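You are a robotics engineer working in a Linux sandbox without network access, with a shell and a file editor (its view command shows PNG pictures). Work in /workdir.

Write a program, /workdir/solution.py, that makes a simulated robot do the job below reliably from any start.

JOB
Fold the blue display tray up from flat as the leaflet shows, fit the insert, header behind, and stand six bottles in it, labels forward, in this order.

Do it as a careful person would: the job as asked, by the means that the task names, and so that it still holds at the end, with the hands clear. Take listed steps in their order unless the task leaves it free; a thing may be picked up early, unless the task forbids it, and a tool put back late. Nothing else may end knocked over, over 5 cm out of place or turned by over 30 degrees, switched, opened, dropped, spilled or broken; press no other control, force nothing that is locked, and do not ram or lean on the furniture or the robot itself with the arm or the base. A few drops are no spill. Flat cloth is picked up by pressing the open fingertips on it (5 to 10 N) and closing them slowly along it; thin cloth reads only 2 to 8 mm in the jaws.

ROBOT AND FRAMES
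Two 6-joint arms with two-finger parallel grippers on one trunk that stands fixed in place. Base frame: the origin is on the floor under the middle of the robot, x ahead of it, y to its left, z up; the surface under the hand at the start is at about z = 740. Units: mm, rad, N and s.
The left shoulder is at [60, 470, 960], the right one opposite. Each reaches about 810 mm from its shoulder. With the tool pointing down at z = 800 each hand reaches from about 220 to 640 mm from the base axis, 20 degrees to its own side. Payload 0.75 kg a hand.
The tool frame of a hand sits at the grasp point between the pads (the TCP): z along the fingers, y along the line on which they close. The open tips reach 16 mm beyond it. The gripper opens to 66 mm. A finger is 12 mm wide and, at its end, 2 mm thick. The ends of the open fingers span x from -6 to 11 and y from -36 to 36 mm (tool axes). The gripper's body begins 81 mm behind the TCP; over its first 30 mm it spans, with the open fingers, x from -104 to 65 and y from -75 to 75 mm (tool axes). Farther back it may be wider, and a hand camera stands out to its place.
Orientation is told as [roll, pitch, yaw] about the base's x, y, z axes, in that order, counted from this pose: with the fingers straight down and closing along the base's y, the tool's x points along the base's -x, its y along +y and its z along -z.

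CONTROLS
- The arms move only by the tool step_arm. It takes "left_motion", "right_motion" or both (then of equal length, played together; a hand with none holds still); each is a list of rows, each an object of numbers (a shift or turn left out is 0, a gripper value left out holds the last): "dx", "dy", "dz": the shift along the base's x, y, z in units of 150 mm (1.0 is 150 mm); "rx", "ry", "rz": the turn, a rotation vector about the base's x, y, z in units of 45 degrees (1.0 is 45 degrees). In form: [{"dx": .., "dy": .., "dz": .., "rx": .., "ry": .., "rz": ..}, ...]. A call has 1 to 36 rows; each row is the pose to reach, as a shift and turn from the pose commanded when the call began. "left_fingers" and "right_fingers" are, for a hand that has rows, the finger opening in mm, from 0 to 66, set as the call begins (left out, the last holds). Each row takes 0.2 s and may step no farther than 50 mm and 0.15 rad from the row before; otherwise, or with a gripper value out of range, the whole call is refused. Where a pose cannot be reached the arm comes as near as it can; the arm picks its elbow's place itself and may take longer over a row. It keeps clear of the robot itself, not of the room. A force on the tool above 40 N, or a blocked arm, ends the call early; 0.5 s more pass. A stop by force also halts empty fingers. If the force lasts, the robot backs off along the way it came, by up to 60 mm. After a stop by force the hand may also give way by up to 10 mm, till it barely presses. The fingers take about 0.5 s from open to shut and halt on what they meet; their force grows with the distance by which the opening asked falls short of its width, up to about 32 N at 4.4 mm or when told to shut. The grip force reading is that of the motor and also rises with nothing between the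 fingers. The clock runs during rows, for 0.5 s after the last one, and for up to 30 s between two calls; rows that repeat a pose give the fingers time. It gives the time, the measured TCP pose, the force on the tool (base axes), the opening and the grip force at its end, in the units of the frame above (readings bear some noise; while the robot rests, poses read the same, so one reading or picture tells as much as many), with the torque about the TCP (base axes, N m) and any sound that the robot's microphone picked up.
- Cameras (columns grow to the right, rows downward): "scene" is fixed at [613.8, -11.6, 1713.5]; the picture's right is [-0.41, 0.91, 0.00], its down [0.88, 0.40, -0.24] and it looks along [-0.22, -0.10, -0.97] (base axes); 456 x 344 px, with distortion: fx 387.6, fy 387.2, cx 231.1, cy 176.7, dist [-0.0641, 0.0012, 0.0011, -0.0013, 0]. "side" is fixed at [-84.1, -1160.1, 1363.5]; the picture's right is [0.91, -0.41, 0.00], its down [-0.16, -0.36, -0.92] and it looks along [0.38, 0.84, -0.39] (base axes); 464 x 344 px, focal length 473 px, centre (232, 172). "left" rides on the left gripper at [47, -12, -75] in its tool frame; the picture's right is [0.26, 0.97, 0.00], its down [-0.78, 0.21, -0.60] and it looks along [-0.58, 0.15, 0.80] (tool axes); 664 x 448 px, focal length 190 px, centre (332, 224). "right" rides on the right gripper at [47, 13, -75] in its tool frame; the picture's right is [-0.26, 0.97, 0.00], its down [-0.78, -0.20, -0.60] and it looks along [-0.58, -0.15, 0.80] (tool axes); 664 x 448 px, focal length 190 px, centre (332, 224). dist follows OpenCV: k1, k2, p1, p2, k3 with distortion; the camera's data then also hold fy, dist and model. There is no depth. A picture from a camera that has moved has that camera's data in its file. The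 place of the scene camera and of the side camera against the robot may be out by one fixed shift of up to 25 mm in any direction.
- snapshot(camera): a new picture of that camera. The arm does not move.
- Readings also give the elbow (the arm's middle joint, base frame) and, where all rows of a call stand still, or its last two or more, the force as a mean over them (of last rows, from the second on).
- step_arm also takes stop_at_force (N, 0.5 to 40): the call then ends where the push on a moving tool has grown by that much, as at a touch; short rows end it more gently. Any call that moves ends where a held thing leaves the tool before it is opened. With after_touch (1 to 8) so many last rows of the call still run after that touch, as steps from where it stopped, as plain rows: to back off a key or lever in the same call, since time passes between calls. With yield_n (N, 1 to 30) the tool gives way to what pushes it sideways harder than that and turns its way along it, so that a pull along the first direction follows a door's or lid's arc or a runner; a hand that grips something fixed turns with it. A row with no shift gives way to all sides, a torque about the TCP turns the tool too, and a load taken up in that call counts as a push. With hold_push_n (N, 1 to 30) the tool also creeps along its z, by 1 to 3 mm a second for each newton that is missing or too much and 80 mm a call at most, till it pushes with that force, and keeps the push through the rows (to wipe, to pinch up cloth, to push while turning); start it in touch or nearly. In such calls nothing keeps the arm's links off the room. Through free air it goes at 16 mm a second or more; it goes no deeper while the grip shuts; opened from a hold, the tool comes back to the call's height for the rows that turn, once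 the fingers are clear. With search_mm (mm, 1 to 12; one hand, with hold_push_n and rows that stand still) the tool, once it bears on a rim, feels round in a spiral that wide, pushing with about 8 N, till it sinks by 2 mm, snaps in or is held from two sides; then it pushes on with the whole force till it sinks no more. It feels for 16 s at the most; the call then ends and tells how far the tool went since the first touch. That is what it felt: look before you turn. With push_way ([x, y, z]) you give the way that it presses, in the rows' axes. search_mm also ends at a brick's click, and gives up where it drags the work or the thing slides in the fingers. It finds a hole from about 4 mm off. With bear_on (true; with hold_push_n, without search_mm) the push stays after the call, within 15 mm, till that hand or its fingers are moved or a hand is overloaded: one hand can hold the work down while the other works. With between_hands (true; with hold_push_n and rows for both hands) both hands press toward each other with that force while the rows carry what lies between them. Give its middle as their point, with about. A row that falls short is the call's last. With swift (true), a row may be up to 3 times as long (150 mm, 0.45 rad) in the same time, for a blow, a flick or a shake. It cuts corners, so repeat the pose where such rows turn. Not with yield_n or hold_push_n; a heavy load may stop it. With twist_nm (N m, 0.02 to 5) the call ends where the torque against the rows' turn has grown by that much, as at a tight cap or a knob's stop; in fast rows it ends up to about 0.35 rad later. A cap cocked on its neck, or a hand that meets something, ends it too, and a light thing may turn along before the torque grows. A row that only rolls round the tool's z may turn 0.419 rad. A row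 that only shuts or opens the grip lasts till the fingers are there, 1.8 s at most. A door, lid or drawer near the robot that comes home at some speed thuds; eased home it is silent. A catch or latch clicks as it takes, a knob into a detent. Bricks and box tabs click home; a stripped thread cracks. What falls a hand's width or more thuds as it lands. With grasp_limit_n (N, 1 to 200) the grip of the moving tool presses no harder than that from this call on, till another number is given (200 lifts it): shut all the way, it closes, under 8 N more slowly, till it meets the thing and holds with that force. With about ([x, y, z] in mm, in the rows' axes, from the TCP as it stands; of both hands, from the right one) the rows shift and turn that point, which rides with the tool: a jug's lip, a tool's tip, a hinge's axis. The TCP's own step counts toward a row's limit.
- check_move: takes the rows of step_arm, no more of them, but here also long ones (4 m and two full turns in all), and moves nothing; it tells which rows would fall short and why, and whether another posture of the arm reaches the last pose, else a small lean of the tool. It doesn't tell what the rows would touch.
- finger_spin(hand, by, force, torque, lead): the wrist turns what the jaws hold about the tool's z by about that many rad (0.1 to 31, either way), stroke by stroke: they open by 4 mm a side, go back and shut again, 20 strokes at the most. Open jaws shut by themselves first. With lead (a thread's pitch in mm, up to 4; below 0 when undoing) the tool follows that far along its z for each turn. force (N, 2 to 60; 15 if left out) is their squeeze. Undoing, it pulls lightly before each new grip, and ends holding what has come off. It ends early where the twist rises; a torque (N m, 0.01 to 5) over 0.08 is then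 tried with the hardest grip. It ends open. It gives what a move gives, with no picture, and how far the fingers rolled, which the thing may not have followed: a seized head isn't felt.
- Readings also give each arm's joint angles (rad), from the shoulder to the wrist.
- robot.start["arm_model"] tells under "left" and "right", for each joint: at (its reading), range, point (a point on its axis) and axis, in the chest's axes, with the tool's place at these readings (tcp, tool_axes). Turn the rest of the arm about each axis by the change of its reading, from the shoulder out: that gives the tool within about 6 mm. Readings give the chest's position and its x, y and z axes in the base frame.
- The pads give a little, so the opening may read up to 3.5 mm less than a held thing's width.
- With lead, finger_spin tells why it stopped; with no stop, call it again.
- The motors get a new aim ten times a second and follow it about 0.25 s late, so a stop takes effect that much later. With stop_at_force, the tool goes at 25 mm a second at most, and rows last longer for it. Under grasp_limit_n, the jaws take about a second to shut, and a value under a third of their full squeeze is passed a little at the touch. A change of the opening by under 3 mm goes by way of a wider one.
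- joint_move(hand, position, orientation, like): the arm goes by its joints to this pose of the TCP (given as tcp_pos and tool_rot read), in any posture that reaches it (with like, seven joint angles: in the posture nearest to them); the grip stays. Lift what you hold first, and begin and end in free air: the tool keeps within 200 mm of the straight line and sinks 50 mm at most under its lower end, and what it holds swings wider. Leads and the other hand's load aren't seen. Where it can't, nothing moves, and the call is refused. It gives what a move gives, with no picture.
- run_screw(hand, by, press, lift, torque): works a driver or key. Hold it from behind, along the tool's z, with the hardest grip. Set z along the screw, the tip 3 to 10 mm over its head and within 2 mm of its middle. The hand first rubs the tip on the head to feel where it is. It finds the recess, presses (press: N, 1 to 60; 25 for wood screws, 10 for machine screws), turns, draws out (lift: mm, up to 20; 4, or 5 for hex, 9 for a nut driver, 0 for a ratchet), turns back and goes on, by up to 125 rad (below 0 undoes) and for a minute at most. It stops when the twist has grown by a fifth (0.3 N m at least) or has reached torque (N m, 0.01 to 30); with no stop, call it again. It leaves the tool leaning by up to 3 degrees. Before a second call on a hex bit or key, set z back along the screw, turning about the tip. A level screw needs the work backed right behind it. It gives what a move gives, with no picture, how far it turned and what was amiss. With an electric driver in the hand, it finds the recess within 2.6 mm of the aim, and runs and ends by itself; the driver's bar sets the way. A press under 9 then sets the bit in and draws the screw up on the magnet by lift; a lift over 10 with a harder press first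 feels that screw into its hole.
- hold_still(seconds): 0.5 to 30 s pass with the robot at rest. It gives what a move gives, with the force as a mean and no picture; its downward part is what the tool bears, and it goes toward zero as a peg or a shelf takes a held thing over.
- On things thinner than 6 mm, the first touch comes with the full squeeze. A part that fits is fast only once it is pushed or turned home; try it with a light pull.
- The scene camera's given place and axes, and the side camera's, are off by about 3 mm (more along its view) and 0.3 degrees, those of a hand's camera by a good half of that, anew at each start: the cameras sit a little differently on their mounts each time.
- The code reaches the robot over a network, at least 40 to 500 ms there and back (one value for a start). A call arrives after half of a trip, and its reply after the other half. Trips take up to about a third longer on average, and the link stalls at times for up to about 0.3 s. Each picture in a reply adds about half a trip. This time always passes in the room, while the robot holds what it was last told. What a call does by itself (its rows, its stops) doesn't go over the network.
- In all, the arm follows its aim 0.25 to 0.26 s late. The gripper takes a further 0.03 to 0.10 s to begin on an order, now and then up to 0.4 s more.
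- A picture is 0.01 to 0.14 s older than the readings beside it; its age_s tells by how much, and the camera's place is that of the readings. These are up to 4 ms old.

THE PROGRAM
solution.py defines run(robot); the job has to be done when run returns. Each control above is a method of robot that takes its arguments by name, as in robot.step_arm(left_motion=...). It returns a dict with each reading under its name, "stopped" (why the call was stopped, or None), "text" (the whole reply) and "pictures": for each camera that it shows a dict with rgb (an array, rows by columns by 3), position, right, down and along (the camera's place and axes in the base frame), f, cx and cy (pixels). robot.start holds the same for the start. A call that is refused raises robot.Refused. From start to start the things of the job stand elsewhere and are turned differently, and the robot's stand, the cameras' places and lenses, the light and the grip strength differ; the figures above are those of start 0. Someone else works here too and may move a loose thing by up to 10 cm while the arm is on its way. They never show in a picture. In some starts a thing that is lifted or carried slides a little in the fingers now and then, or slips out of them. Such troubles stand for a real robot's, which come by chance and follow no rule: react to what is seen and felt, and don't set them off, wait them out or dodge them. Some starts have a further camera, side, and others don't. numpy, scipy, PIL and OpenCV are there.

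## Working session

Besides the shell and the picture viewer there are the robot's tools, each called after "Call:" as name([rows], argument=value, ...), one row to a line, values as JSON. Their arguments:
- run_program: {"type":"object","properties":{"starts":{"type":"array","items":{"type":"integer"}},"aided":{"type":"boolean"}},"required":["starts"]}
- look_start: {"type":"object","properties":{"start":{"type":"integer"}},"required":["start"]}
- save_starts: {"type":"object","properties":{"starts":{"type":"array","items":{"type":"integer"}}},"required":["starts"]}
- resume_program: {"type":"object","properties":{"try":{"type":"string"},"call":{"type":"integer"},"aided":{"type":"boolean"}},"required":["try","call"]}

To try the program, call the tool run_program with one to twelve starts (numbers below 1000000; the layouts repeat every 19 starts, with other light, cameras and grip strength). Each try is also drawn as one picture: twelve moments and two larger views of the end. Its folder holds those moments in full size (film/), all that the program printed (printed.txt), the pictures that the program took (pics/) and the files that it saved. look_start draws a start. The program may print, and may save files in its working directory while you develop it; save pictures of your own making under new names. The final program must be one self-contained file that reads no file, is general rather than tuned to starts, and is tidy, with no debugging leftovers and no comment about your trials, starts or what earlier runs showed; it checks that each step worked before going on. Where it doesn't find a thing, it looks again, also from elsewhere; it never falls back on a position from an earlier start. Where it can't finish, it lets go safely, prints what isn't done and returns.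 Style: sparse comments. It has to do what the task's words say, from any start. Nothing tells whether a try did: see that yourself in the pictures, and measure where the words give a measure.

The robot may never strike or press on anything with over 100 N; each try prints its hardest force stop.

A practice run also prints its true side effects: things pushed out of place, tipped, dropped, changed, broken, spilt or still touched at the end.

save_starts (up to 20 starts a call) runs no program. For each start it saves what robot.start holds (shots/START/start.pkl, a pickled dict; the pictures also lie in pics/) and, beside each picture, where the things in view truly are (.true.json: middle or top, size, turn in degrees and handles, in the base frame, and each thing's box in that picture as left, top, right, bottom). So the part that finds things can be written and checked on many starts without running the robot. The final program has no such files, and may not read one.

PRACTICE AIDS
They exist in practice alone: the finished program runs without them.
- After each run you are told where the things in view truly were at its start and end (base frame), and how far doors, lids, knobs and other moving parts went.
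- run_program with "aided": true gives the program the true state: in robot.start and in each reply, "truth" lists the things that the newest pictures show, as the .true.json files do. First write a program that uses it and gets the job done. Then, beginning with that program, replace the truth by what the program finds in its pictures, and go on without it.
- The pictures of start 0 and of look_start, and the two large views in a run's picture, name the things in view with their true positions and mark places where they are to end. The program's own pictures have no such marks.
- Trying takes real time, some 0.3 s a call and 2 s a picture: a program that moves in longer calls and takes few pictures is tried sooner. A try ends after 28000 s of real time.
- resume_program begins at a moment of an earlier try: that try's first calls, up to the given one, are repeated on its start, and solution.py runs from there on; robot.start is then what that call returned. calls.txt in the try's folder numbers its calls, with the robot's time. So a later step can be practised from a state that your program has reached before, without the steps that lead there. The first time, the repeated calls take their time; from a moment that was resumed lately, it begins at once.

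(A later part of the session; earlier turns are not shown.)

Call:
run_program(starts=[424,425,426,427,428,429,430,431,432,433,434,435])

```text
start 424: the program ran to its end; ended at 1256 s after 643 calls; force stops 0; side effects: none; picture: runs/073_start424/film.png
truly, at the start (base frame, mm): blue display tray middle [395.0, -131.0, 741.0], turned -122.0 degrees; white display insert middle [357.0, -467.0, 802.0], turned 94.0 degrees; syrup bottle middle [311.0, 117.0, 788.0], turned -64.0 degrees; syrup bottle middle [231.0, 98.0, 788.0], turned -177.0 degrees; syrup bottle middle [372.0, 114.0, 788.0], turned -105.0 degrees; syrup bottle middle [349.0, 200.0, 788.0], turned 14.0 degrees; syrup bottle middle [485.0, 79.0, 788.0], turned -55.0 degrees; syrup bottle middle [475.0, 244.0, 788.0], turned 151.0 degrees; blue display tray left front ear middle [386.0, 8.0, 741.0], turned to -0.0 degrees (shut 90.0, open 0.0); blue display tray front wall middle [325.0, -88.0, 741.0], turned to -0.0 degrees (shut 90.0, open 0.0); blue display tray right front ear middle [266.0, -185.0, 741.0], turned to 0.0 degrees (shut 90.0, open 0.0); blue display tray left inner wall middle [482.0, 10.0, 741.0], turned to -0.0 degrees (shut 90.0, open 0.0); blue display tray left wall top middle [469.0, -12.0, 741.0], turned to -0.0 degrees (shut 90.0, open 0.0); blue display tray right outer wall middle [334.0, -228.0, 741.0], turned to 0.0 degrees (shut 90.0, open 0.0); blue display tray left outer wall middle [455.0, -34.0, 741.0], turned to 0.0 degrees (shut 90.0, open 0.0); blue display tray right wall top middle [321.0, -250.0, 741.0], turned to -0.0 degrees (shut 90.0, open 0.0)
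truly, at the end (base frame, mm): blue display tray middle [353.0, 38.0, 741.0], turned -90.0 degrees; white display insert middle [355.0, 37.0, 804.0], turned -90.0 degrees; syrup bottle middle [325.0, -18.0, 790.0], turned -88.0 degrees; syrup bottle middle [375.0, 91.0, 790.0], turned -88.0 degrees; syrup bottle middle [375.0, 36.0, 790.0], turned -91.0 degrees; syrup bottle middle [376.0, -17.0, 790.0], turned -89.0 degrees; syrup bottle middle [326.0, 91.0, 790.0], turned -85.0 degrees; syrup bottle middle [327.0, 36.0, 790.0], turned -91.0 degrees
truly, parts that move: blue display tray left front ear turns from 90 (shut) to 0 (open) degrees: -0 at the start, -6.5 to 145.8 on the way, 89.5 at the end; blue display tray front wall turns from 90 (shut) to 0 (open) degrees: -0 at the start, -0 to 144.1 on the way, 88.8 at the end; blue display tray right front ear turns from 90 (shut) to 0 (open) degrees: 0 at the start, -6.7 to 145.9 on the way, 89.5 at the end; blue display tray left inner wall turns from 90 (shut) to 0 (open) degrees: -0 at the start, -0 to 107.9 on the way, 91.5 at the end; blue display tray left wall top turns from 90 (shut) to 0 (open) degrees: -0 at the start, -0.1 to 103.9 on the way, 88.3 at the end; blue display tray right outer wall turns from 90 (shut) to 0 (open) degrees: 0 at the start, 0 to 90.6 on the way, 89.4 at the end; blue display tray left outer wall turns from 90 (shut) to 0 (open) degrees: 0 at the start, 0 to 90.6 on the way, 89.4 at the end; blue display tray right wall top turns from 90 (shut) to 0 (open) degrees: -0 at the start, -0 to 104.4 on the way, 89.6 at the end
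moving the bottles aside: stopped in row 3 (left hand): the held thing left the tool; the commanded pose is now the measured one
Done.

start 425: the program ran to its end; ended at 1104 s after 559 calls; force stops 0; side effects: none; picture: runs/073_start425/film.png
truly, at the start (base frame, mm): blue display tray middle [372.0, -79.0, 741.0], turned -107.0 degrees; white display insert middle [363.0, -361.0, 802.0], turned -154.0 degrees; syrup bottle middle [322.0, 219.0, 788.0], turned -23.0 degrees; syrup bottle middle [309.0, 347.0, 788.0], turned -106.0 degrees; syrup bottle middle [276.0, 135.0, 788.0], turned -48.0 degrees; syrup bottle middle [407.0, 328.0, 788.0], turned -1.0 degrees; syrup bottle middle [490.0, 148.0, 788.0], turned 137.0 degrees; syrup bottle middle [444.0, 239.0, 788.0], turned 156.0 degrees; blue display tray front wall middle [293.0, -55.0, 741.0], turned to -0.0 degrees (shut 90.0, open 0.0); blue display tray left inner wall middle [420.0, 80.0, 741.0], turned to -0.0 degrees (shut 90.0, open 0.0); blue display tray right front ear middle [262.0, -165.0, 741.0], turned to -0.0 degrees (shut 90.0, open 0.0); blue display tray left front ear middle [327.0, 53.0, 741.0], turned to -0.0 degrees (shut 90.0, open 0.0); blue display tray left wall top middle [412.0, 55.0, 741.0], turned to -0.0 degrees (shut 90.0, open 0.0); blue display tray right outer wall middle [339.0, -188.0, 741.0], turned to 0.0 degrees (shut 90.0, open 0.0); blue display tray left outer wall middle [405.0, 31.0, 741.0], turned to 0.0 degrees (shut 90.0, open 0.0); blue display tray right wall top middle [331.0, -213.0, 741.0], turned to -0.0 degrees (shut 90.0, open 0.0)
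truly, at the end (base frame, mm): blue display tray middle [347.0, 40.0, 741.0], turned -89.0 degrees; white display insert middle [348.0, 40.0, 804.0], turned -89.0 degrees; syrup bottle middle [319.0, 39.0, 790.0], turned -88.0 degrees; syrup bottle middle [321.0, -14.0, 790.0], turned -87.0 degrees; syrup bottle middle [367.0, 95.0, 790.0], turned -87.0 degrees; syrup bottle middle [368.0, -13.0, 790.0], turned -90.0 degrees; syrup bottle middle [319.0, 94.0, 790.0], turned -88.0 degrees; syrup bottle middle [367.0, 40.0, 790.0], turned -86.0 degrees
truly, parts that move: blue display tray front wall turns from 90 (shut) to 0 (open) degrees: -0 at the start, -0 to 144.7 on the way, 89.1 at the end; blue display tray left inner wall turns from 90 (shut) to 0 (open) degrees: -0 at the start, -0 to 106.6 on the way, 90.9 at the end; blue display tray right front ear turns from 90 (shut) to 0 (open) degrees: -0 at the start, -7.6 to 145.1 on the way, 89.5 at the end; blue display tray left front ear turns from 90 (shut) to 0 (open) degrees: -0 at the start, -7.6 to 145.5 on the way, 89.5 at the end; blue display tray left wall top turns from 90 (shut) to 0 (open) degrees: -0 at the start, -0.2 to 104 on the way, 88.9 at the end; blue display tray right outer wall turns from 90 (shut) to 0 (open) degrees: 0 at the start, 0 to 90.6 on the way, 89.4 at the end; blue display tray left outer wall turns from 90 (shut) to 0 (open) degrees: 0 at the start, -0.1 to 90.6 on the way, 89.4 at the end; blue display tray right wall top turns from 90 (shut) to 0 (open) degrees: -0 at the start, -0 to 104.5 on the way, 89.2 at the end
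moving the bottles aside: stopped in row 9 (left hand): the held thing left the tool; the commanded pose is now the measured one
Done.

start 426: the program ran to its end; ended at 1070 s after 557 calls; force stops 0; side effects: none; picture: runs/073_start426/film.png
truly, at the start (base frame, mm): blue display tray middle [431.0, -119.0, 741.0], turned -96.0 degrees; white display insert middle [450.0, -433.0, 802.0], turned -112.0 degrees; syrup bottle middle [298.0, 90.0, 788.0], turned -77.0 degrees; syrup bottle middle [361.0, 284.0, 788.0], turned -139.0 degrees; syrup bottle middle [366.0, 184.0, 788.0], turned -61.0 degrees; syrup bottle middle [434.0, 257.0, 788.0], turned -177.0 degrees; syrup bottle middle [602.0, 107.0, 788.0], turned -98.0 degrees; syrup bottle middle [527.0, 156.0, 788.0], turned -150.0 degrees; blue display tray front wall middle [349.0, -111.0, 741.0], turned to -0.0 degrees (shut 90.0, open 0.0); blue display tray right front ear middle [339.0, -225.0, 741.0], turned to 0.0 degrees (shut 90.0, open 0.0); blue display tray left front ear middle [362.0, 2.0, 741.0], turned to -0.0 degrees (shut 90.0, open 0.0); blue display tray left inner wall middle [447.0, 45.0, 741.0], turned to -0.0 degrees (shut 90.0, open 0.0); blue display tray right outer wall middle [419.0, -233.0, 741.0], turned to 0.0 degrees (shut 90.0, open 0.0); blue display tray right wall top middle [416.0, -259.0, 741.0], turned to -0.0 degrees (shut 90.0, open 0.0); blue display tray left wall top middle [445.0, 20.0, 741.0], turned to -0.0 degrees (shut 90.0, open 0.0); blue display tray left outer wall middle [442.0, -6.0, 741.0], turned to 0.0 degrees (shut 90.0, open 0.0)
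truly, at the end (base frame, mm): blue display tray middle [350.0, 44.0, 741.0], turned -89.0 degrees; white display insert middle [352.0, 45.0, 804.0], turned -89.0 degrees; syrup bottle middle [322.0, 44.0, 790.0], turned -88.0 degrees; syrup bottle middle [372.0, -8.0, 790.0], turned -88.0 degrees; syrup bottle middle [325.0, -9.0, 790.0], turned -88.0 degrees; syrup bottle middle [371.0, 44.0, 790.0], turned -90.0 degrees; syrup bottle middle [322.0, 98.0, 790.0], turned -86.0 degrees; syrup bottle middle [370.0, 99.0, 790.0], turned -88.0 degrees
truly, parts that move: blue display tray front wall turns from 90 (shut) to 0 (open) degrees: -0 at the start, -0 to 143.8 on the way, 88.4 at the end; blue display tray right front ear turns from 90 (shut) to 0 (open) degrees: 0 at the start, -6.4 to 145.8 on the way, 89.5 at the end; blue display tray left front ear turns from 90 (shut) to 0 (open) degrees: -0 at the start, -6.4 to 145.5 on the way, 89.5 at the end; blue display tray left inner wall turns from 90 (shut) to 0 (open) degrees: -0 at the start, -0 to 108 on the way, 91.6 at the end; blue display tray right outer wall turns from 90 (shut) to 0 (open) degrees: 0 at the start, 0 to 90.6 on the way, 89.4 at the end; blue display tray right wall top turns from 90 (shut) to 0 (open) degrees: -0 at the start, -0 to 103.6 on the way, 88.9 at the end; blue display tray left wall top turns from 90 (shut) to 0 (open) degrees: -0 at the start, -0 to 103.7 on the way, 88.2 at the end; blue display tray left outer wall turns from 90 (shut) to 0 (open) degrees: 0 at the start, 0 to 90.5 on the way, 89.4 at the end
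moving the insert aside: the insert is not where it was
Done.

start 427: the program ran to its end; ended at 1204 s after 624 calls; force stops 0; side effects: none; picture: runs/073_start427/film.png
truly, at the start (base frame, mm): blue display tray middle [464.0, -137.0, 741.0], turned 100.0 degrees; white display insert middle [409.0, -452.0, 802.0], turned 20.0 degrees; syrup bottle middle [289.0, 51.0, 788.0], turned -54.0 degrees; syrup bottle middle [310.0, 119.0, 788.0], turned -128.0 degrees; syrup bottle middle [554.0, 95.0, 788.0], turned -118.0 degrees; syrup bottle middle [444.0, 247.0, 788.0], turned -160.0 degrees; syrup bottle middle [423.0, 120.0, 788.0], turned -135.0 degrees; syrup bottle middle [509.0, 225.0, 788.0], turned -147.0 degrees; blue display tray right back ear middle [365.0, -39.0, 741.0], turned to -0.0 degrees (shut 90.0, open 0.0); blue display tray back wall middle [383.0, -152.0, 741.0], turned to -0.0 degrees (shut 90.0, open 0.0); blue display tray right inner wall middle [435.0, 26.0, 741.0], turned to -0.0 degrees (shut 90.0, open 0.0); blue display tray right wall top middle [440.0, 1.0, 741.0], turned to -0.0 degrees (shut 90.0, open 0.0); blue display tray right outer wall middle [444.0, -25.0, 741.0], turned to 0.0 degrees (shut 90.0, open 0.0); blue display tray left back ear middle [404.0, -263.0, 741.0], turned to 0.0 degrees (shut 90.0, open 0.0); blue display tray right front ear middle [524.0, -11.0, 741.0], turned to -0.0 degrees (shut 90.0, open 0.0); blue display tray left outer wall middle [483.0, -250.0, 741.0], turned to 0.0 degrees (shut 90.0, open 0.0)
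truly, at the end (base frame, mm): blue display tray middle [346.0, 36.0, 741.0], turned -90.0 degrees; white display insert middle [348.0, 37.0, 804.0], turned -90.0 degrees; syrup bottle middle [320.0, 92.0, 790.0], turned -87.0 degrees; syrup bottle middle [320.0, -17.0, 790.0], turned -88.0 degrees; syrup bottle middle [368.0, 91.0, 790.0], turned -90.0 degrees; syrup bottle middle [369.0, 37.0, 790.0], turned -90.0 degrees; syrup bottle middle [369.0, -16.0, 790.0], turned -90.0 degrees; syrup bottle middle [321.0, 37.0, 790.0], turned -86.0 degrees
truly, parts that move: blue display tray right back ear turns from 90 (shut) to 0 (open) degrees: -0 at the start, -7.2 to 145.7 on the way, 89.5 at the end; blue display tray back wall turns from 90 (shut) to 0 (open) degrees: -0 at the start, -0 to 144.5 on the way, 88.1 at the end; blue display tray right inner wall turns from 90 (shut) to 0 (open) degrees: -0 at the start, -0 to 105.1 on the way, 90.7 at the end; blue display tray right wall top turns from 90 (shut) to 0 (open) degrees: -0 at the start, -0.1 to 103.9 on the way, 88.9 at the end; blue display tray right outer wall turns from 90 (shut) to 0 (open) degrees: 0 at the start, 0 to 90.6 on the way, 89.4 at the end; blue display tray left back ear turns from 90 (shut) to 0 (open) degrees: 0 at the start, -7.2 to 146 on the way, 89.5 at the end; blue display tray right front ear turns from 90 (shut) to 0 (open) degrees: -0 at the start, -11.5 to 146.2 on the way, 89.5 at the end; blue display tray left outer wall turns from 90 (shut) to 0 (open) degrees: 0 at the start, 0 to 90.6 on the way, 89.4 at the end
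Done.

start 428: the program ran to its end; ended at 1105 s after 571 calls; force stops 0; side effects: none; picture: runs/073_start428/film.png
truly, at the start (base frame, mm): blue display tray middle [438.0, -109.0, 741.0], turned -111.0 degrees; white display insert middle [441.0, -447.0, 802.0], turned -150.0 degrees; syrup bottle middle [292.0, 138.0, 788.0], turned -22.0 degrees; syrup bottle middle [350.0, 244.0, 788.0], turned -131.0 degrees; syrup bottle middle [388.0, 167.0, 788.0], turned -113.0 degrees; syrup bottle middle [418.0, 264.0, 788.0], turned 3.0 degrees; syrup bottle middle [565.0, 117.0, 788.0], turned -139.0 degrees; syrup bottle middle [521.0, 235.0, 788.0], turned -43.0 degrees; blue display tray front wall middle [361.0, -80.0, 741.0], turned to -0.0 degrees (shut 90.0, open 0.0); blue display tray right front ear middle [322.0, -187.0, 741.0], turned to 0.0 degrees (shut 90.0, open 0.0); blue display tray right outer wall middle [397.0, -216.0, 741.0], turned to 0.0 degrees (shut 90.0, open 0.0); blue display tray left front ear middle [402.0, 26.0, 741.0], turned to -0.0 degrees (shut 90.0, open 0.0); blue display tray right wall top middle [388.0, -240.0, 741.0], turned to -0.0 degrees (shut 90.0, open 0.0); blue display tray right inner wall middle [379.0, -264.0, 741.0], turned to -0.0 degrees (shut 90.0, open 0.0); blue display tray left outer wall middle [478.0, -2.0, 741.0], turned to 0.0 degrees (shut 90.0, open 0.0); blue display tray back wall middle [515.0, -138.0, 741.0], turned to -0.0 degrees (shut 90.0, open 0.0)
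truly, at the end (base frame, mm): blue display tray middle [358.0, 44.0, 741.0], turned -89.0 degrees; white display insert middle [360.0, 45.0, 804.0], turned -89.0 degrees; syrup bottle middle [377.0, 100.0, 790.0], turned -88.0 degrees; syrup bottle middle [332.0, -9.0, 790.0], turned -90.0 degrees; syrup bottle middle [380.0, -9.0, 790.0], turned -90.0 degrees; syrup bottle middle [379.0, 46.0, 790.0], turned -87.0 degrees; syrup bottle middle [329.0, 99.0, 790.0], turned -86.0 degrees; syrup bottle middle [330.0, 45.0, 790.0], turned -86.0 degrees
truly, parts that move: blue display tray front wall turns from 90 (shut) to 0 (open) degrees: -0 at the start, -0 to 144.8 on the way, 88.5 at the end; blue display tray right front ear turns from 90 (shut) to 0 (open) degrees: 0 at the start, -7.8 to 146.4 on the way, 89.5 at the end; blue display tray right outer wall turns from 90 (shut) to 0 (open) degrees: 0 at the start, 0 to 90.6 on the way, 89.4 at the end; blue display tray left front ear turns from 90 (shut) to 0 (open) degrees: -0 at the start, -7.8 to 144.5 on the way, 89.5 at the end; blue display tray right wall top turns from 90 (shut) to 0 (open) degrees: -0 at the start, -0 to 104.1 on the way, 88.3 at the end; blue display tray right inner wall turns from 90 (shut) to 0 (open) degrees: -0 at the start, -0 to 106.9 on the way, 92.2 at the end; blue display tray left outer wall turns from 90 (shut) to 0 (open) degrees: 0 at the start, -0.1 to 90.6 on the way, 89.4 at the end; blue display tray back wall turns from 90 (shut) to 0 (open) degrees: -0 at the start, -0 to 145.9 on the way, 86.2 at the end
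moving the bottles aside: a fallen bottle is not where it was
Done.

start 429: the program ran to its end; ended at 1356 s after 696 calls; force stops 0; side effects: none; picture: runs/073_start429/film.png
truly, at the start (base frame, mm): blue display tray middle [449.0, -71.0, 741.0], turned 74.0 degrees; white display insert middle [485.0, -386.0, 802.0], turned -136.0 degrees; syrup bottle middle [332.0, 179.0, 788.0], turned 122.0 degrees; syrup bottle middle [330.0, 117.0, 788.0], turned -176.0 degrees; syrup bottle middle [396.0, 172.0, 788.0], turned -13.0 degrees; syrup bottle middle [465.0, 308.0, 788.0], turned -105.0 degrees; syrup bottle middle [565.0, 154.0, 788.0], turned 177.0 degrees; syrup bottle middle [544.0, 257.0, 788.0], turned 164.0 degrees; blue display tray back wall middle [370.0, -48.0, 741.0], turned to -0.0 degrees (shut 90.0, open 0.0); blue display tray left back ear middle [340.0, -158.0, 741.0], turned to 0.0 degrees (shut 90.0, open 0.0); blue display tray left outer wall middle [417.0, -181.0, 741.0], turned to 0.0 degrees (shut 90.0, open 0.0); blue display tray left wall top middle [410.0, -206.0, 741.0], turned to -0.0 degrees (shut 90.0, open 0.0); blue display tray left inner wall middle [403.0, -230.0, 741.0], turned to -0.0 degrees (shut 90.0, open 0.0); blue display tray right back ear middle [403.0, 61.0, 741.0], turned to -0.0 degrees (shut 90.0, open 0.0); blue display tray left front ear middle [494.0, -203.0, 741.0], turned to -0.0 degrees (shut 90.0, open 0.0); blue display tray front wall middle [528.0, -94.0, 741.0], turned to -0.0 degrees (shut 90.0, open 0.0)
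truly, at the end (base frame, mm): blue display tray middle [350.0, 43.0, 741.0], turned -89.0 degrees; white display insert middle [350.0, 42.0, 804.0], turned -89.0 degrees; syrup bottle middle [322.0, -13.0, 790.0], turned -90.0 degrees; syrup bottle middle [321.0, 41.0, 790.0], turned -90.0 degrees; syrup bottle middle [369.0, -12.0, 790.0], turned -89.0 degrees; syrup bottle middle [368.0, 43.0, 790.0], turned -86.0 degrees; syrup bottle middle [319.0, 95.0, 790.0], turned -87.0 degrees; syrup bottle middle [369.0, 95.0, 790.0], turned -86.0 degrees
truly, parts that move: blue display tray back wall turns from 90 (shut) to 0 (open) degrees: -0 at the start, -0 to 144.9 on the way, 88.4 at the end; blue display tray left back ear turns from 90 (shut) to 0 (open) degrees: 0 at the start, -8 to 145.5 on the way, 89.5 at the end; blue display tray left outer wall turns from 90 (shut) to 0 (open) degrees: 0 at the start, 0 to 90.6 on the way, 89.4 at the end; blue display tray left wall top turns from 90 (shut) to 0 (open) degrees: -0 at the start, -0 to 104.4 on the way, 89 at the end; blue display tray left inner wall turns from 90 (shut) to 0 (open) degrees: -0 at the start, -0 to 106.7 on the way, 91.2 at the end; blue display tray right back ear turns from 90 (shut) to 0 (open) degrees: -0 at the start, -8 to 144.3 on the way, 89.5 at the end; blue display tray left front ear turns from 90 (shut) to 0 (open) degrees: -0 at the start, -10 to 145.1 on the way, 89.5 at the end; blue display tray front wall turns from 90 (shut) to 0 (open) degrees: -0 at the start, -0 to 145.9 on the way, 86.7 at the end
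Done.

start 430: the program ran to its end; ended at 1115 s after 610 calls; force stops 0; side effects: none; picture: runs/073_start430/film.png
truly, at the start (base frame, mm): blue display tray middle [460.0, -162.0, 741.0], turned -126.0 degrees; white display insert middle [427.0, -621.0, 802.0], turned 96.0 degrees; syrup bottle middle [319.0, -29.0, 788.0], turned -25.0 degrees; syrup bottle middle [340.0, 86.0, 788.0], turned -7.0 degrees; syrup bottle middle [452.0, 78.0, 788.0], turned -89.0 degrees; syrup bottle middle [485.0, 181.0, 788.0], turned 11.0 degrees; syrup bottle middle [535.0, 68.0, 788.0], turned -117.0 degrees; syrup bottle middle [409.0, 151.0, 788.0], turned 80.0 degrees; blue display tray right outer wall middle [392.0, -255.0, 741.0], turned to 0.0 degrees (shut 90.0, open 0.0); blue display tray right wall top middle [377.0, -276.0, 741.0], turned to -0.0 degrees (shut 90.0, open 0.0); blue display tray right front ear middle [328.0, -207.0, 741.0], turned to 0.0 degrees (shut 90.0, open 0.0); blue display tray right inner wall middle [362.0, -296.0, 741.0], turned to -0.0 degrees (shut 90.0, open 0.0); blue display tray right back ear middle [458.0, -302.0, 741.0], turned to 0.0 degrees (shut 90.0, open 0.0); blue display tray front wall middle [394.0, -114.0, 741.0], turned to -0.0 degrees (shut 90.0, open 0.0); blue display tray back wall middle [526.0, -211.0, 741.0], turned to -0.0 degrees (shut 90.0, open 0.0); blue display tray left front ear middle [463.0, -23.0, 741.0], turned to -0.0 degrees (shut 90.0, open 0.0)
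truly, at the end (base frame, mm): blue display tray middle [351.0, 38.0, 741.0], turned -90.0 degrees; white display insert middle [353.0, 39.0, 804.0], turned -90.0 degrees; syrup bottle middle [324.0, 94.0, 790.0], turned -88.0 degrees; syrup bottle middle [323.0, -15.0, 790.0], turned -89.0 degrees; syrup bottle middle [373.0, -14.0, 790.0], turned -89.0 degrees; syrup bottle middle [325.0, 38.0, 790.0], turned -90.0 degrees; syrup bottle middle [372.0, 93.0, 790.0], turned -88.0 degrees; syrup bottle middle [372.0, 39.0, 790.0], turned -87.0 degrees; grey closure tray middle [455.0, 890.0, 746.0], turned -90.0 degrees
truly, parts that move: blue display tray right outer wall turns from 90 (shut) to 0 (open) degrees: 0 at the start, 0 to 90.6 on the way, 89.4 at the end; blue display tray right wall top turns from 90 (shut) to 0 (open) degrees: -0 at the start, -0 to 104.3 on the way, 88.6 at the end; blue display tray right front ear turns from 90 (shut) to 0 (open) degrees: 0 at the start, -6.7 to 146.2 on the way, 89.5 at the end; blue display tray right inner wall turns from 90 (shut) to 0 (open) degrees: -0 at the start, -0 to 106.5 on the way, 91.8 at the end; blue display tray right back ear turns from 90 (shut) to 0 (open) degrees: 0 at the start, -9 to 144.9 on the way, 89.5 at the end; blue display tray front wall turns from 90 (shut) to 0 (open) degrees: -0 at the start, -0 to 144.1 on the way, 88.5 at the end; blue display tray back wall turns from 90 (shut) to 0 (open) degrees: -0 at the start, -0 to 145.4 on the way, 86.2 at the end; blue display tray left front ear turns from 90 (shut) to 0 (open) degrees: -0 at the start, -6.7 to 144.8 on the way, 89.5 at the end
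Done.

start 431: the program ran to its end; ended at 1085 s after 592 calls; force stops 0; side effects: none; picture: runs/073_start431/film.png
truly, at the start (base frame, mm): blue display tray middle [417.0, -132.0, 741.0], turned 124.0 degrees; white display insert middle [397.0, -450.0, 802.0], turned 60.0 degrees; syrup bottle middle [381.0, 111.0, 788.0], turned -40.0 degrees; syrup bottle middle [379.0, 272.0, 788.0], turned -171.0 degrees; syrup bottle middle [519.0, 83.0, 788.0], turned -57.0 degrees; syrup bottle middle [310.0, 175.0, 788.0], turned 131.0 degrees; syrup bottle middle [523.0, 191.0, 788.0], turned -95.0 degrees; syrup bottle middle [404.0, 191.0, 788.0], turned -156.0 degrees; blue display tray right back ear middle [287.0, -82.0, 741.0], turned to -0.0 degrees (shut 90.0, open 0.0); blue display tray right outer wall middle [354.0, -37.0, 741.0], turned to 0.0 degrees (shut 90.0, open 0.0); blue display tray back wall middle [349.0, -178.0, 741.0], turned to -0.0 degrees (shut 90.0, open 0.0); blue display tray right wall top middle [339.0, -15.0, 741.0], turned to -0.0 degrees (shut 90.0, open 0.0); blue display tray right inner wall middle [325.0, 6.0, 741.0], turned to -0.0 degrees (shut 90.0, open 0.0); blue display tray right front ear middle [421.0, 7.0, 741.0], turned to -0.0 degrees (shut 90.0, open 0.0); blue display tray front wall middle [486.0, -86.0, 741.0], turned to -0.0 degrees (shut 90.0, open 0.0); blue display tray left back ear middle [414.0, -271.0, 741.0], turned to 0.0 degrees (shut 90.0, open 0.0)
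truly, at the end (base frame, mm): blue display tray middle [351.0, 28.0, 741.0], turned -90.0 degrees; white display insert middle [353.0, 27.0, 804.0], turned -90.0 degrees; syrup bottle middle [372.0, 81.0, 790.0], turned -88.0 degrees; syrup bottle middle [371.0, -27.0, 790.0], turned -90.0 degrees; syrup bottle middle [325.0, 82.0, 790.0], turned -87.0 degrees; syrup bottle middle [323.0, -26.0, 790.0], turned -90.0 degrees; syrup bottle middle [324.0, 27.0, 790.0], turned -89.0 degrees; syrup bottle middle [371.0, 28.0, 790.0], turned -88.0 degrees
truly, parts that move: blue display tray right back ear turns from 90 (shut) to 0 (open) degrees: -0 at the start, -6.7 to 145.2 on the way, 89.5 at the end; blue display tray right outer wall turns from 90 (shut) to 0 (open) degrees: 0 at the start, -0.3 to 90.6 on the way, 89.4 at the end; blue display tray back wall turns from 90 (shut) to 0 (open) degrees: -0 at the start, -0 to 144.1 on the way, 88.3 at the end; blue display tray right wall top turns from 90 (shut) to 0 (open) degrees: -0 at the start, -0 to 104.2 on the way, 89.5 at the end; blue display tray right inner wall turns from 90 (shut) to 0 (open) degrees: -0 at the start, -0.1 to 107.1 on the way, 90.3 at the end; blue display tray right front ear turns from 90 (shut) to 0 (open) degrees: -0 at the start, -10.1 to 145.5 on the way, 89.5 at the end; blue display tray front wall turns from 90 (shut) to 0 (open) degrees: -0 at the start, -0 to 146 on the way, 86.9 at the end; blue display tray left back ear turns from 90 (shut) to 0 (open) degrees: 0 at the start, -6.7 to 145.3 on the way, 89.5 at the end
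Done.

start 432: the program ran to its end; ended at 1098 s after 566 calls; force stops 0; side effects: none; picture: runs/073_start432/film.png
truly, at the start (base frame, mm): blue display tray middle [439.0, -57.0, 741.0], turned -115.0 degrees; white display insert middle [540.0, -396.0, 802.0], turned 130.0 degrees; syrup bottle middle [290.0, 155.0, 788.0], turned -66.0 degrees; syrup bottle middle [350.0, 264.0, 788.0], turned 179.0 degrees; syrup bottle middle [352.0, 103.0, 788.0], turned -77.0 degrees; syrup bottle middle [412.0, 233.0, 788.0], turned 1.0 degrees; syrup bottle middle [597.0, 102.0, 788.0], turned -80.0 degrees; syrup bottle middle [634.0, 231.0, 788.0], turned 172.0 degrees; blue display tray right front ear middle [318.0, -126.0, 741.0], turned to 0.0 degrees (shut 90.0, open 0.0); blue display tray front wall middle [364.0, -22.0, 741.0], turned to -0.0 degrees (shut 90.0, open 0.0); blue display tray right outer wall middle [391.0, -160.0, 741.0], turned to 0.0 degrees (shut 90.0, open 0.0); blue display tray right wall top middle [380.0, -184.0, 741.0], turned to -0.0 degrees (shut 90.0, open 0.0); blue display tray left front ear middle [414.0, 81.0, 741.0], turned to -0.0 degrees (shut 90.0, open 0.0); blue display tray right inner wall middle [369.0, -207.0, 741.0], turned to -0.0 degrees (shut 90.0, open 0.0); blue display tray left inner wall middle [509.0, 94.0, 741.0], turned to -0.0 degrees (shut 90.0, open 0.0); blue display tray right back ear middle [464.0, -194.0, 741.0], turned to 0.0 degrees (shut 90.0, open 0.0)
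truly, at the end (base frame, mm): blue display tray middle [351.0, 43.0, 741.0], turned -90.0 degrees; white display insert middle [353.0, 45.0, 804.0], turned -90.0 degrees; syrup bottle middle [371.0, -10.0, 790.0], turned -89.0 degrees; syrup bottle middle [324.0, -8.0, 790.0], turned -89.0 degrees; syrup bottle middle [324.0, 43.0, 790.0], turned -91.0 degrees; syrup bottle middle [373.0, 44.0, 790.0], turned -90.0 degrees; syrup bottle middle [371.0, 98.0, 790.0], turned -88.0 degrees; syrup bottle middle [325.0, 99.0, 790.0], turned -88.0 degrees
truly, parts that move: blue display tray right front ear turns from 90 (shut) to 0 (open) degrees: 0 at the start, -7.3 to 146.2 on the way, 89.5 at the end; blue display tray front wall turns from 90 (shut) to 0 (open) degrees: -0 at the start, -0 to 144.5 on the way, 88.5 at the end; blue display tray right outer wall turns from 90 (shut) to 0 (open) degrees: 0 at the start, 0 to 90.6 on the way, 89.4 at the end; blue display tray right wall top turns from 90 (shut) to 0 (open) degrees: -0 at the start, -0 to 104.1 on the way, 88.9 at the end; blue display tray left front ear turns from 90 (shut) to 0 (open) degrees: -0 at the start, -7.3 to 144.7 on the way, 89.5 at the end; blue display tray right inner wall turns from 90 (shut) to 0 (open) degrees: -0 at the start, -0 to 106.6 on the way, 91.4 at the end; blue display tray left inner wall turns from 90 (shut) to 0 (open) degrees: -0 at the start, -0 to 106.6 on the way, 91.2 at the end; blue display tray right back ear turns from 90 (shut) to 0 (open) degrees: 0 at the start, -10 to 146.6 on the way, 89.5 at the end
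Done.

start 433: the program ran to its end; ended at 1331 s after 587 calls; force stops 0; side effects: none; picture: runs/073_start433/film.png
truly, at the start (base frame, mm): blue display tray middle [452.0, -167.0, 741.0], turned -81.0 degrees; white display insert middle [442.0, -568.0, 802.0], turned -62.0 degrees; syrup bottle middle [297.0, -21.0, 788.0], turned -52.0 degrees; syrup bottle middle [320.0, 59.0, 788.0], turned -122.0 degrees; syrup bottle middle [443.0, 51.0, 788.0], turned -88.0 degrees; syrup bottle middle [456.0, 192.0, 788.0], turned 18.0 degrees; syrup bottle middle [408.0, 118.0, 788.0], turned -137.0 degrees; syrup bottle middle [620.0, 109.0, 788.0], turned -168.0 degrees; blue display tray front wall middle [371.0, -180.0, 741.0], turned to -0.0 degrees (shut 90.0, open 0.0); blue display tray right front ear middle [391.0, -293.0, 741.0], turned to 0.0 degrees (shut 90.0, open 0.0); blue display tray right outer wall middle [470.0, -280.0, 741.0], turned to 0.0 degrees (shut 90.0, open 0.0); blue display tray right wall top middle [474.0, -306.0, 741.0], turned to -0.0 degrees (shut 90.0, open 0.0); blue display tray left front ear middle [354.0, -68.0, 741.0], turned to -0.0 degrees (shut 90.0, open 0.0); blue display tray right inner wall middle [479.0, -331.0, 741.0], turned to -0.0 degrees (shut 90.0, open 0.0); blue display tray left outer wall middle [433.0, -54.0, 741.0], turned to 0.0 degrees (shut 90.0, open 0.0); blue display tray back wall middle [533.0, -154.0, 741.0], turned to -0.0 degrees (shut 90.0, open 0.0)
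truly, at the end (base frame, mm): blue display tray middle [351.0, 37.0, 741.0], turned -90.0 degrees; white display insert middle [353.0, 38.0, 804.0], turned -90.0 degrees; syrup bottle middle [372.0, 93.0, 790.0], turned -88.0 degrees; syrup bottle middle [324.0, -15.0, 790.0], turned -89.0 degrees; syrup bottle middle [324.0, 39.0, 790.0], turned -89.0 degrees; syrup bottle middle [371.0, 38.0, 790.0], turned -88.0 degrees; syrup bottle middle [373.0, -17.0, 790.0], turned -91.0 degrees; syrup bottle middle [323.0, 92.0, 790.0], turned -90.0 degrees
truly, parts that move: blue display tray front wall turns from 90 (shut) to 0 (open) degrees: -0 at the start, -0 to 144.4 on the way, 89.2 at the end; blue display tray right front ear turns from 90 (shut) to 0 (open) degrees: 0 at the start, -7 to 145.2 on the way, 89.5 at the end; blue display tray right outer wall turns from 90 (shut) to 0 (open) degrees: 0 at the start, 0 to 90.6 on the way, 89.4 at the end; blue display tray right wall top turns from 90 (shut) to 0 (open) degrees: -0 at the start, -0.1 to 103.9 on the way, 88.5 at the end; blue display tray left front ear turns from 90 (shut) to 0 (open) degrees: -0 at the start, -7 to 144.5 on the way, 89.5 at the end; blue display tray right inner wall turns from 90 (shut) to 0 (open) degrees: -0 at the start, -0 to 103.7 on the way, 91.9 at the end; blue display tray left outer wall turns from 90 (shut) to 0 (open) degrees: 0 at the start, -0.1 to 90.6 on the way, 89.4 at the end; blue display tray back wall turns from 90 (shut) to 0 (open) degrees: -0 at the start, -0 to 144.8 on the way, 86.2 at the end
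Done.

start 434: the program ran to its end; ended at 1213 s after 560 calls; force stops 1, the hardest at 40 N; side effects: none; picture: runs/073_start434/film.png
truly, at the start (base frame, mm): blue display tray middle [386.0, -89.0, 741.0], turned -63.0 degrees; white display insert middle [519.0, -393.0, 802.0], turned 1.0 degrees; syrup bottle middle [334.0, 193.0, 788.0], turned -135.0 degrees; syrup bottle middle [281.0, 299.0, 788.0], turned 177.0 degrees; syrup bottle middle [402.0, 213.0, 788.0], turned -86.0 degrees; syrup bottle middle [401.0, 314.0, 788.0], turned 137.0 degrees; syrup bottle middle [514.0, 203.0, 788.0], turned -143.0 degrees; syrup bottle middle [507.0, 274.0, 788.0], turned -151.0 degrees; blue display tray left outer wall middle [334.0, 13.0, 741.0], turned to 0.0 degrees (shut 90.0, open 0.0); blue display tray left wall top middle [323.0, 36.0, 741.0], turned to -0.0 degrees (shut 90.0, open 0.0); blue display tray left front ear middle [263.0, -24.0, 741.0], turned to -0.0 degrees (shut 90.0, open 0.0); blue display tray front wall middle [312.0, -126.0, 741.0], turned to -0.0 degrees (shut 90.0, open 0.0); blue display tray left inner wall middle [311.0, 59.0, 741.0], turned to -0.0 degrees (shut 90.0, open 0.0); blue display tray left back ear middle [407.0, 48.0, 741.0], turned to 0.0 degrees (shut 90.0, open 0.0); blue display tray back wall middle [459.0, -53.0, 741.0], turned to -0.0 degrees (shut 90.0, open 0.0); blue display tray right outer wall middle [437.0, -192.0, 741.0], turned to 0.0 degrees (shut 90.0, open 0.0)
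truly, at the end (base frame, mm): blue display tray middle [349.0, 40.0, 741.0], turned -89.0 degrees; white display insert middle [351.0, 40.0, 804.0], turned -89.0 degrees; syrup bottle middle [322.0, 40.0, 790.0], turned -88.0 degrees; syrup bottle middle [370.0, -14.0, 790.0], turned -86.0 degrees; syrup bottle middle [370.0, 95.0, 790.0], turned -86.0 degrees; syrup bottle middle [323.0, -14.0, 790.0], turned -88.0 degrees; syrup bottle middle [322.0, 94.0, 790.0], turned -87.0 degrees; syrup bottle middle [370.0, 41.0, 790.0], turned -86.0 degrees
truly, parts that move: blue display tray left outer wall turns from 90 (shut) to 0 (open) degrees: 0 at the start, 0 to 90.6 on the way, 89.4 at the end; blue display tray left wall top turns from 90 (shut) to 0 (open) degrees: -0 at the start, -0 to 104.3 on the way, 88.6 at the end; blue display tray left front ear turns from 90 (shut) to 0 (open) degrees: -0 at the start, -7 to 145.1 on the way, 89.5 at the end; blue display tray front wall turns from 90 (shut) to 0 (open) degrees: -0 at the start, -0 to 144.3 on the way, 87.7 at the end; blue display tray left inner wall turns from 90 (shut) to 0 (open) degrees: -0 at the start, -0 to 109.1 on the way, 91.1 at the end; blue display tray left back ear turns from 90 (shut) to 0 (open) degrees: 0 at the start, -11 to 147.1 on the way, 89.5 at the end; blue display tray back wall turns from 90 (shut) to 0 (open) degrees: -0 at the start, -0 to 146.4 on the way, 86.2 at the end; blue display tray right outer wall turns from 90 (shut) to 0 (open) degrees: 0 at the start, 0 to 90.6 on the way, 89.4 at the end
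the front wall: stopped in row 2 (left hand): the force on the tool passed its limit at 40 N (the readings are from after the stop); the commanded pose is now the measured one
Done.

start 435: the program ran to its end; ended at 1140 s after 610 calls; force stops 0; side effects: none; picture: runs/073_start435/film.png
truly, at the start (base frame, mm): blue display tray middle [403.0, -126.0, 741.0], turned 127.0 degrees; white display insert middle [406.0, -449.0, 802.0], turned 14.0 degrees; syrup bottle middle [503.0, 106.0, 788.0], turned -24.0 degrees; syrup bottle middle [302.0, 221.0, 788.0], turned 63.0 degrees; syrup bottle middle [396.0, 151.0, 788.0], turned -152.0 degrees; syrup bottle middle [373.0, 231.0, 788.0], turned -30.0 degrees; syrup bottle middle [591.0, 171.0, 788.0], turned -86.0 degrees; syrup bottle middle [514.0, 171.0, 788.0], turned -166.0 degrees; blue display tray back wall middle [337.0, -175.0, 741.0], turned to -0.0 degrees (shut 90.0, open 0.0); blue display tray left outer wall middle [472.0, -217.0, 741.0], turned to 0.0 degrees (shut 90.0, open 0.0); blue display tray left back ear middle [407.0, -265.0, 741.0], turned to 0.0 degrees (shut 90.0, open 0.0); blue display tray front wall middle [469.0, -76.0, 741.0], turned to -0.0 degrees (shut 90.0, open 0.0); blue display tray left wall top middle [487.0, -238.0, 741.0], turned to -0.0 degrees (shut 90.0, open 0.0); blue display tray right outer wall middle [334.0, -34.0, 741.0], turned to 0.0 degrees (shut 90.0, open 0.0); blue display tray right back ear middle [270.0, -83.0, 741.0], turned to -0.0 degrees (shut 90.0, open 0.0); blue display tray left front ear middle [536.0, -168.0, 741.0], turned to -0.0 degrees (shut 90.0, open 0.0)
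truly, at the end (base frame, mm): blue display tray middle [353.0, 35.0, 741.0], turned -89.0 degrees; white display insert middle [355.0, 36.0, 804.0], turned -90.0 degrees; syrup bottle middle [373.0, 90.0, 790.0], turned -87.0 degrees; syrup bottle middle [327.0, -17.0, 790.0], turned -87.0 degrees; syrup bottle middle [374.0, 35.0, 790.0], turned -89.0 degrees; syrup bottle middle [374.0, -17.0, 790.0], turned -84.0 degrees; syrup bottle middle [326.0, 91.0, 790.0], turned -89.0 degrees; syrup bottle middle [327.0, 36.0, 790.0], turned -89.0 degrees
truly, parts that move: blue display tray back wall turns from 90 (shut) to 0 (open) degrees: -0 at the start, -0 to 144.6 on the way, 88.1 at the end; blue display tray left outer wall turns from 90 (shut) to 0 (open) degrees: 0 at the start, 0 to 90.6 on the way, 89.4 at the end; blue display tray left back ear turns from 90 (shut) to 0 (open) degrees: 0 at the start, -7.4 to 146.3 on the way, 89.5 at the end; blue display tray front wall turns from 90 (shut) to 0 (open) degrees: -0 at the start, -0 to 145.8 on the way, 88.3 at the end; blue display tray left wall top turns from 90 (shut) to 0 (open) degrees: -0 at the start, -0.1 to 104 on the way, 88.7 at the end; blue display tray right outer wall turns from 90 (shut) to 0 (open) degrees: 0 at the start, 0 to 90.6 on the way, 89.4 at the end; blue display tray right back ear turns from 90 (shut) to 0 (open) degrees: -0 at the start, -7.4 to 144.4 on the way, 89.5 at the end; blue display tray left front ear turns from 90 (shut) to 0 (open) degrees: -0 at the start, -9.9 to 144.2 on the way, 89.5 at the end
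Done.
```

```bash
cd /workdir && cmp solution.py dev/solution_073.py && cmp solution.py runs/073_start435/solution.py && echo same; ls runs | tail -3; ls runs/073_start434/film; python3 - <<'E'
from PIL import Image
im=Image.open('/workdir/runs/073_start434/film.png');print(im.size)
E
```

```text
same
073_start433
073_start434
073_start435
00_0s.png
01_53s.png
02_89s.png
03_141s.png
04_210s.png
05_334s.png
06_474s.png
07_652s.png
08_803s.png
09_909s.png
10_1033s.png
11_1213s.png
(1280, 1000)
```

View /workdir/runs/073_start434/film.png

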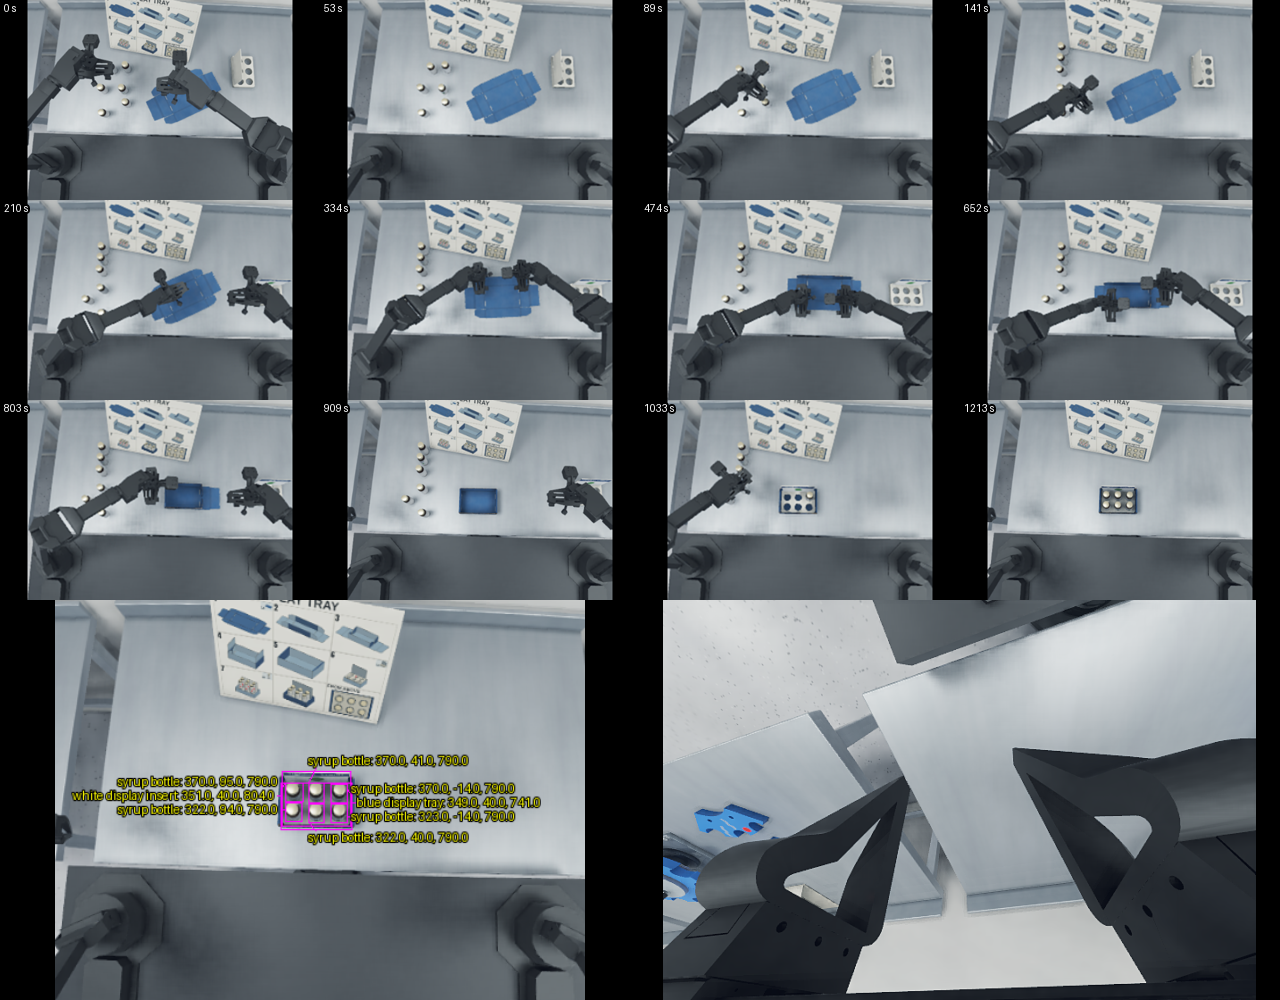

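```bash
cd /workdir && cmp solution.py dev/solution_073.py && echo same && wc solution.py && ls && ls dev && cat build && ls runs | tail -15
```

```text
same
  2148  12780 100967 solution.py
brief
build
dev
dry
geo.py
o
pics
runs
sheet
shots
sol
solution.py
src
start0
summ.py
D3.pkl
__pycache__
an1.py
an10.py
an11.py
an12.py
an13.py
an14.py
an15.py
an16.py
an17.py
an18.py
an19.py
an2.py
an20.py
an3.py
an4.py
an5.py
an6.py
an7.py
an8.py
an9.py
cal3.pkl
devlib.py
devlib_old.py
entries.py
entries2.py
entrystats.py
fine.py
fold1.py
fold2.py
forces.py
grip.pkl
jumps.py
kin.py
lib0.py
poses3.pkl
slides.py
solution_055.py
solution_056.py
solution_062.py
solution_063.py
solution_071.py
solution_073.py
src_043
src_049
src_050
src_054
src_056
src_064
state_a.pkl
state_b.pkl
state_c.pkl
state_d.pkl
state_e.pkl
state_f.pkl
t1.py
t2.py
tilt1.py
tilt2.py
unused.py
util.py
vis0.py
#!/usr/bin/env python3
import glob,re,subprocess
s=''.join(open(f).read() for f in sorted(glob.glob('/workdir/src/*.py')))
s=''.join(l for l in s.splitlines(True) if not re.match(r'\s*log\(',l))
assert not re.search(r'\b(tell|brief|log)\(',s)
compile(s,'solution.py','exec')
import ast,builtins,dis
g={};code=compile(s,'solution.py','exec');exec(code,g)
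def walk(c):
    yield c
    for k in c.co_consts:
        if hasattr(k,'co_code'): yield from walk(k)
bad={i.argval for c in walk(code) for i in dis.get_instructions(c) if i.opname=='LOAD_GLOBAL'}-set(g)-set(dir(builtins))
T=list(ast.walk(ast.parse(s)))
known={n.name for n in T if isinstance(n,ast.FunctionDef)}|{n.attr for n in T if isinstance(n,ast.Attribute) and isinstance(n.ctx,ast.Store)}
own={'self','rig','hand','holder','folder','bottles','insert','grip','view','job','match'}
bad|={n.attr for n in T if isinstance(n,ast.Attribute) and getattr(n.value,'id',getattr(n.value,'attr','')) in own}-known
assert not bad,bad
open('/workdir/solution.py','w').write(s)
print(len(s.splitlines()),'lines')
072_start420
072_start421
072_start423
073_start424
073_start425
073_start426
073_start427
073_start428
073_start429
073_start430
073_start431
073_start432
073_start433
073_start434
073_start435
```

```bash
cd /workdir && ls runs/073_start434 && cat runs/073_start434/printed.txt && head -80 runs/073_start434/calls.txt | cut -c1-220
```

```text
calls.txt
film
film.png
pics
printed.txt
solution.py
the front wall: stopped in row 2 (left hand): the force on the tool passed its limit at 40 N (the readings are from after the stop); the commanded pose is now the measured one
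Done.
1 3.1 s step_arm
2 7.6 s step_arm
3 8.0 s snapshot
4 13.3 s step_arm
5 13.7 s snapshot
6 17.7 s step_arm
7 18.0 s snapshot
8 23.6 s step_arm
9 23.9 s snapshot
10 29.1 s step_arm
11 34.7 s step_arm
12 35.0 s snapshot
13 39.4 s step_arm
14 39.7 s snapshot
15 45.6 s step_arm
16 46.0 s snapshot
17 52.8 s step_arm
18 54.4 s step_arm
19 55.0 s snapshot
20 59.3 s step_arm
21 59.7 s snapshot
22 64.8 s step_arm
23 65.1 s snapshot
24 68.6 s step_arm
25 68.9 s snapshot
26 70.6 s step_arm
27 71.8 s step_arm
28 73.0 s step_arm
29 74.7 s step_arm
30 77.0 s step_arm
31 77.3 s snapshot
32 78.8 s step_arm
33 80.4 s step_arm
34 81.9 s step_arm
35 83.5 s step_arm
36 85.5 s step_arm
37 85.8 s snapshot
38 88.6 s step_arm
39 89.0 s snapshot
40 90.6 s step_arm
41 92.0 s step_arm
42 93.2 s step_arm
43 94.9 s step_arm
44 98.0 s step_arm
45 100.1 s step_arm
46 100.5 s snapshot
47 102.0 s step_arm
48 103.7 s step_arm
49 105.2 s step_arm
50 106.9 s step_arm
51 109.5 s step_arm
52 109.9 s snapshot
53 112.7 s step_arm
54 113.0 s snapshot
55 114.7 s step_arm
56 116.0 s step_arm
57 117.2 s step_arm
58 118.9 s step_arm
59 121.8 s step_arm
60 123.9 s step_arm
61 124.2 s snapshot
62 125.8 s step_arm
63 127.4 s step_arm
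64 129.6 s step_arm
65 131.3 s step_arm
66 134.3 s step_arm
67 134.6 s snapshot
68 138.2 s step_arm
69 138.6 s snapshot
70 140.2 s step_arm
71 141.5 s step_arm
72 142.7 s step_arm
73 144.4 s step_arm
74 147.4 s step_arm
75 147.8 s snapshot
76 149.3 s step_arm
77 150.7 s step_arm
78 152.1 s step_arm
79 153.8 s step_arm
80 156.8 s step_arm
```

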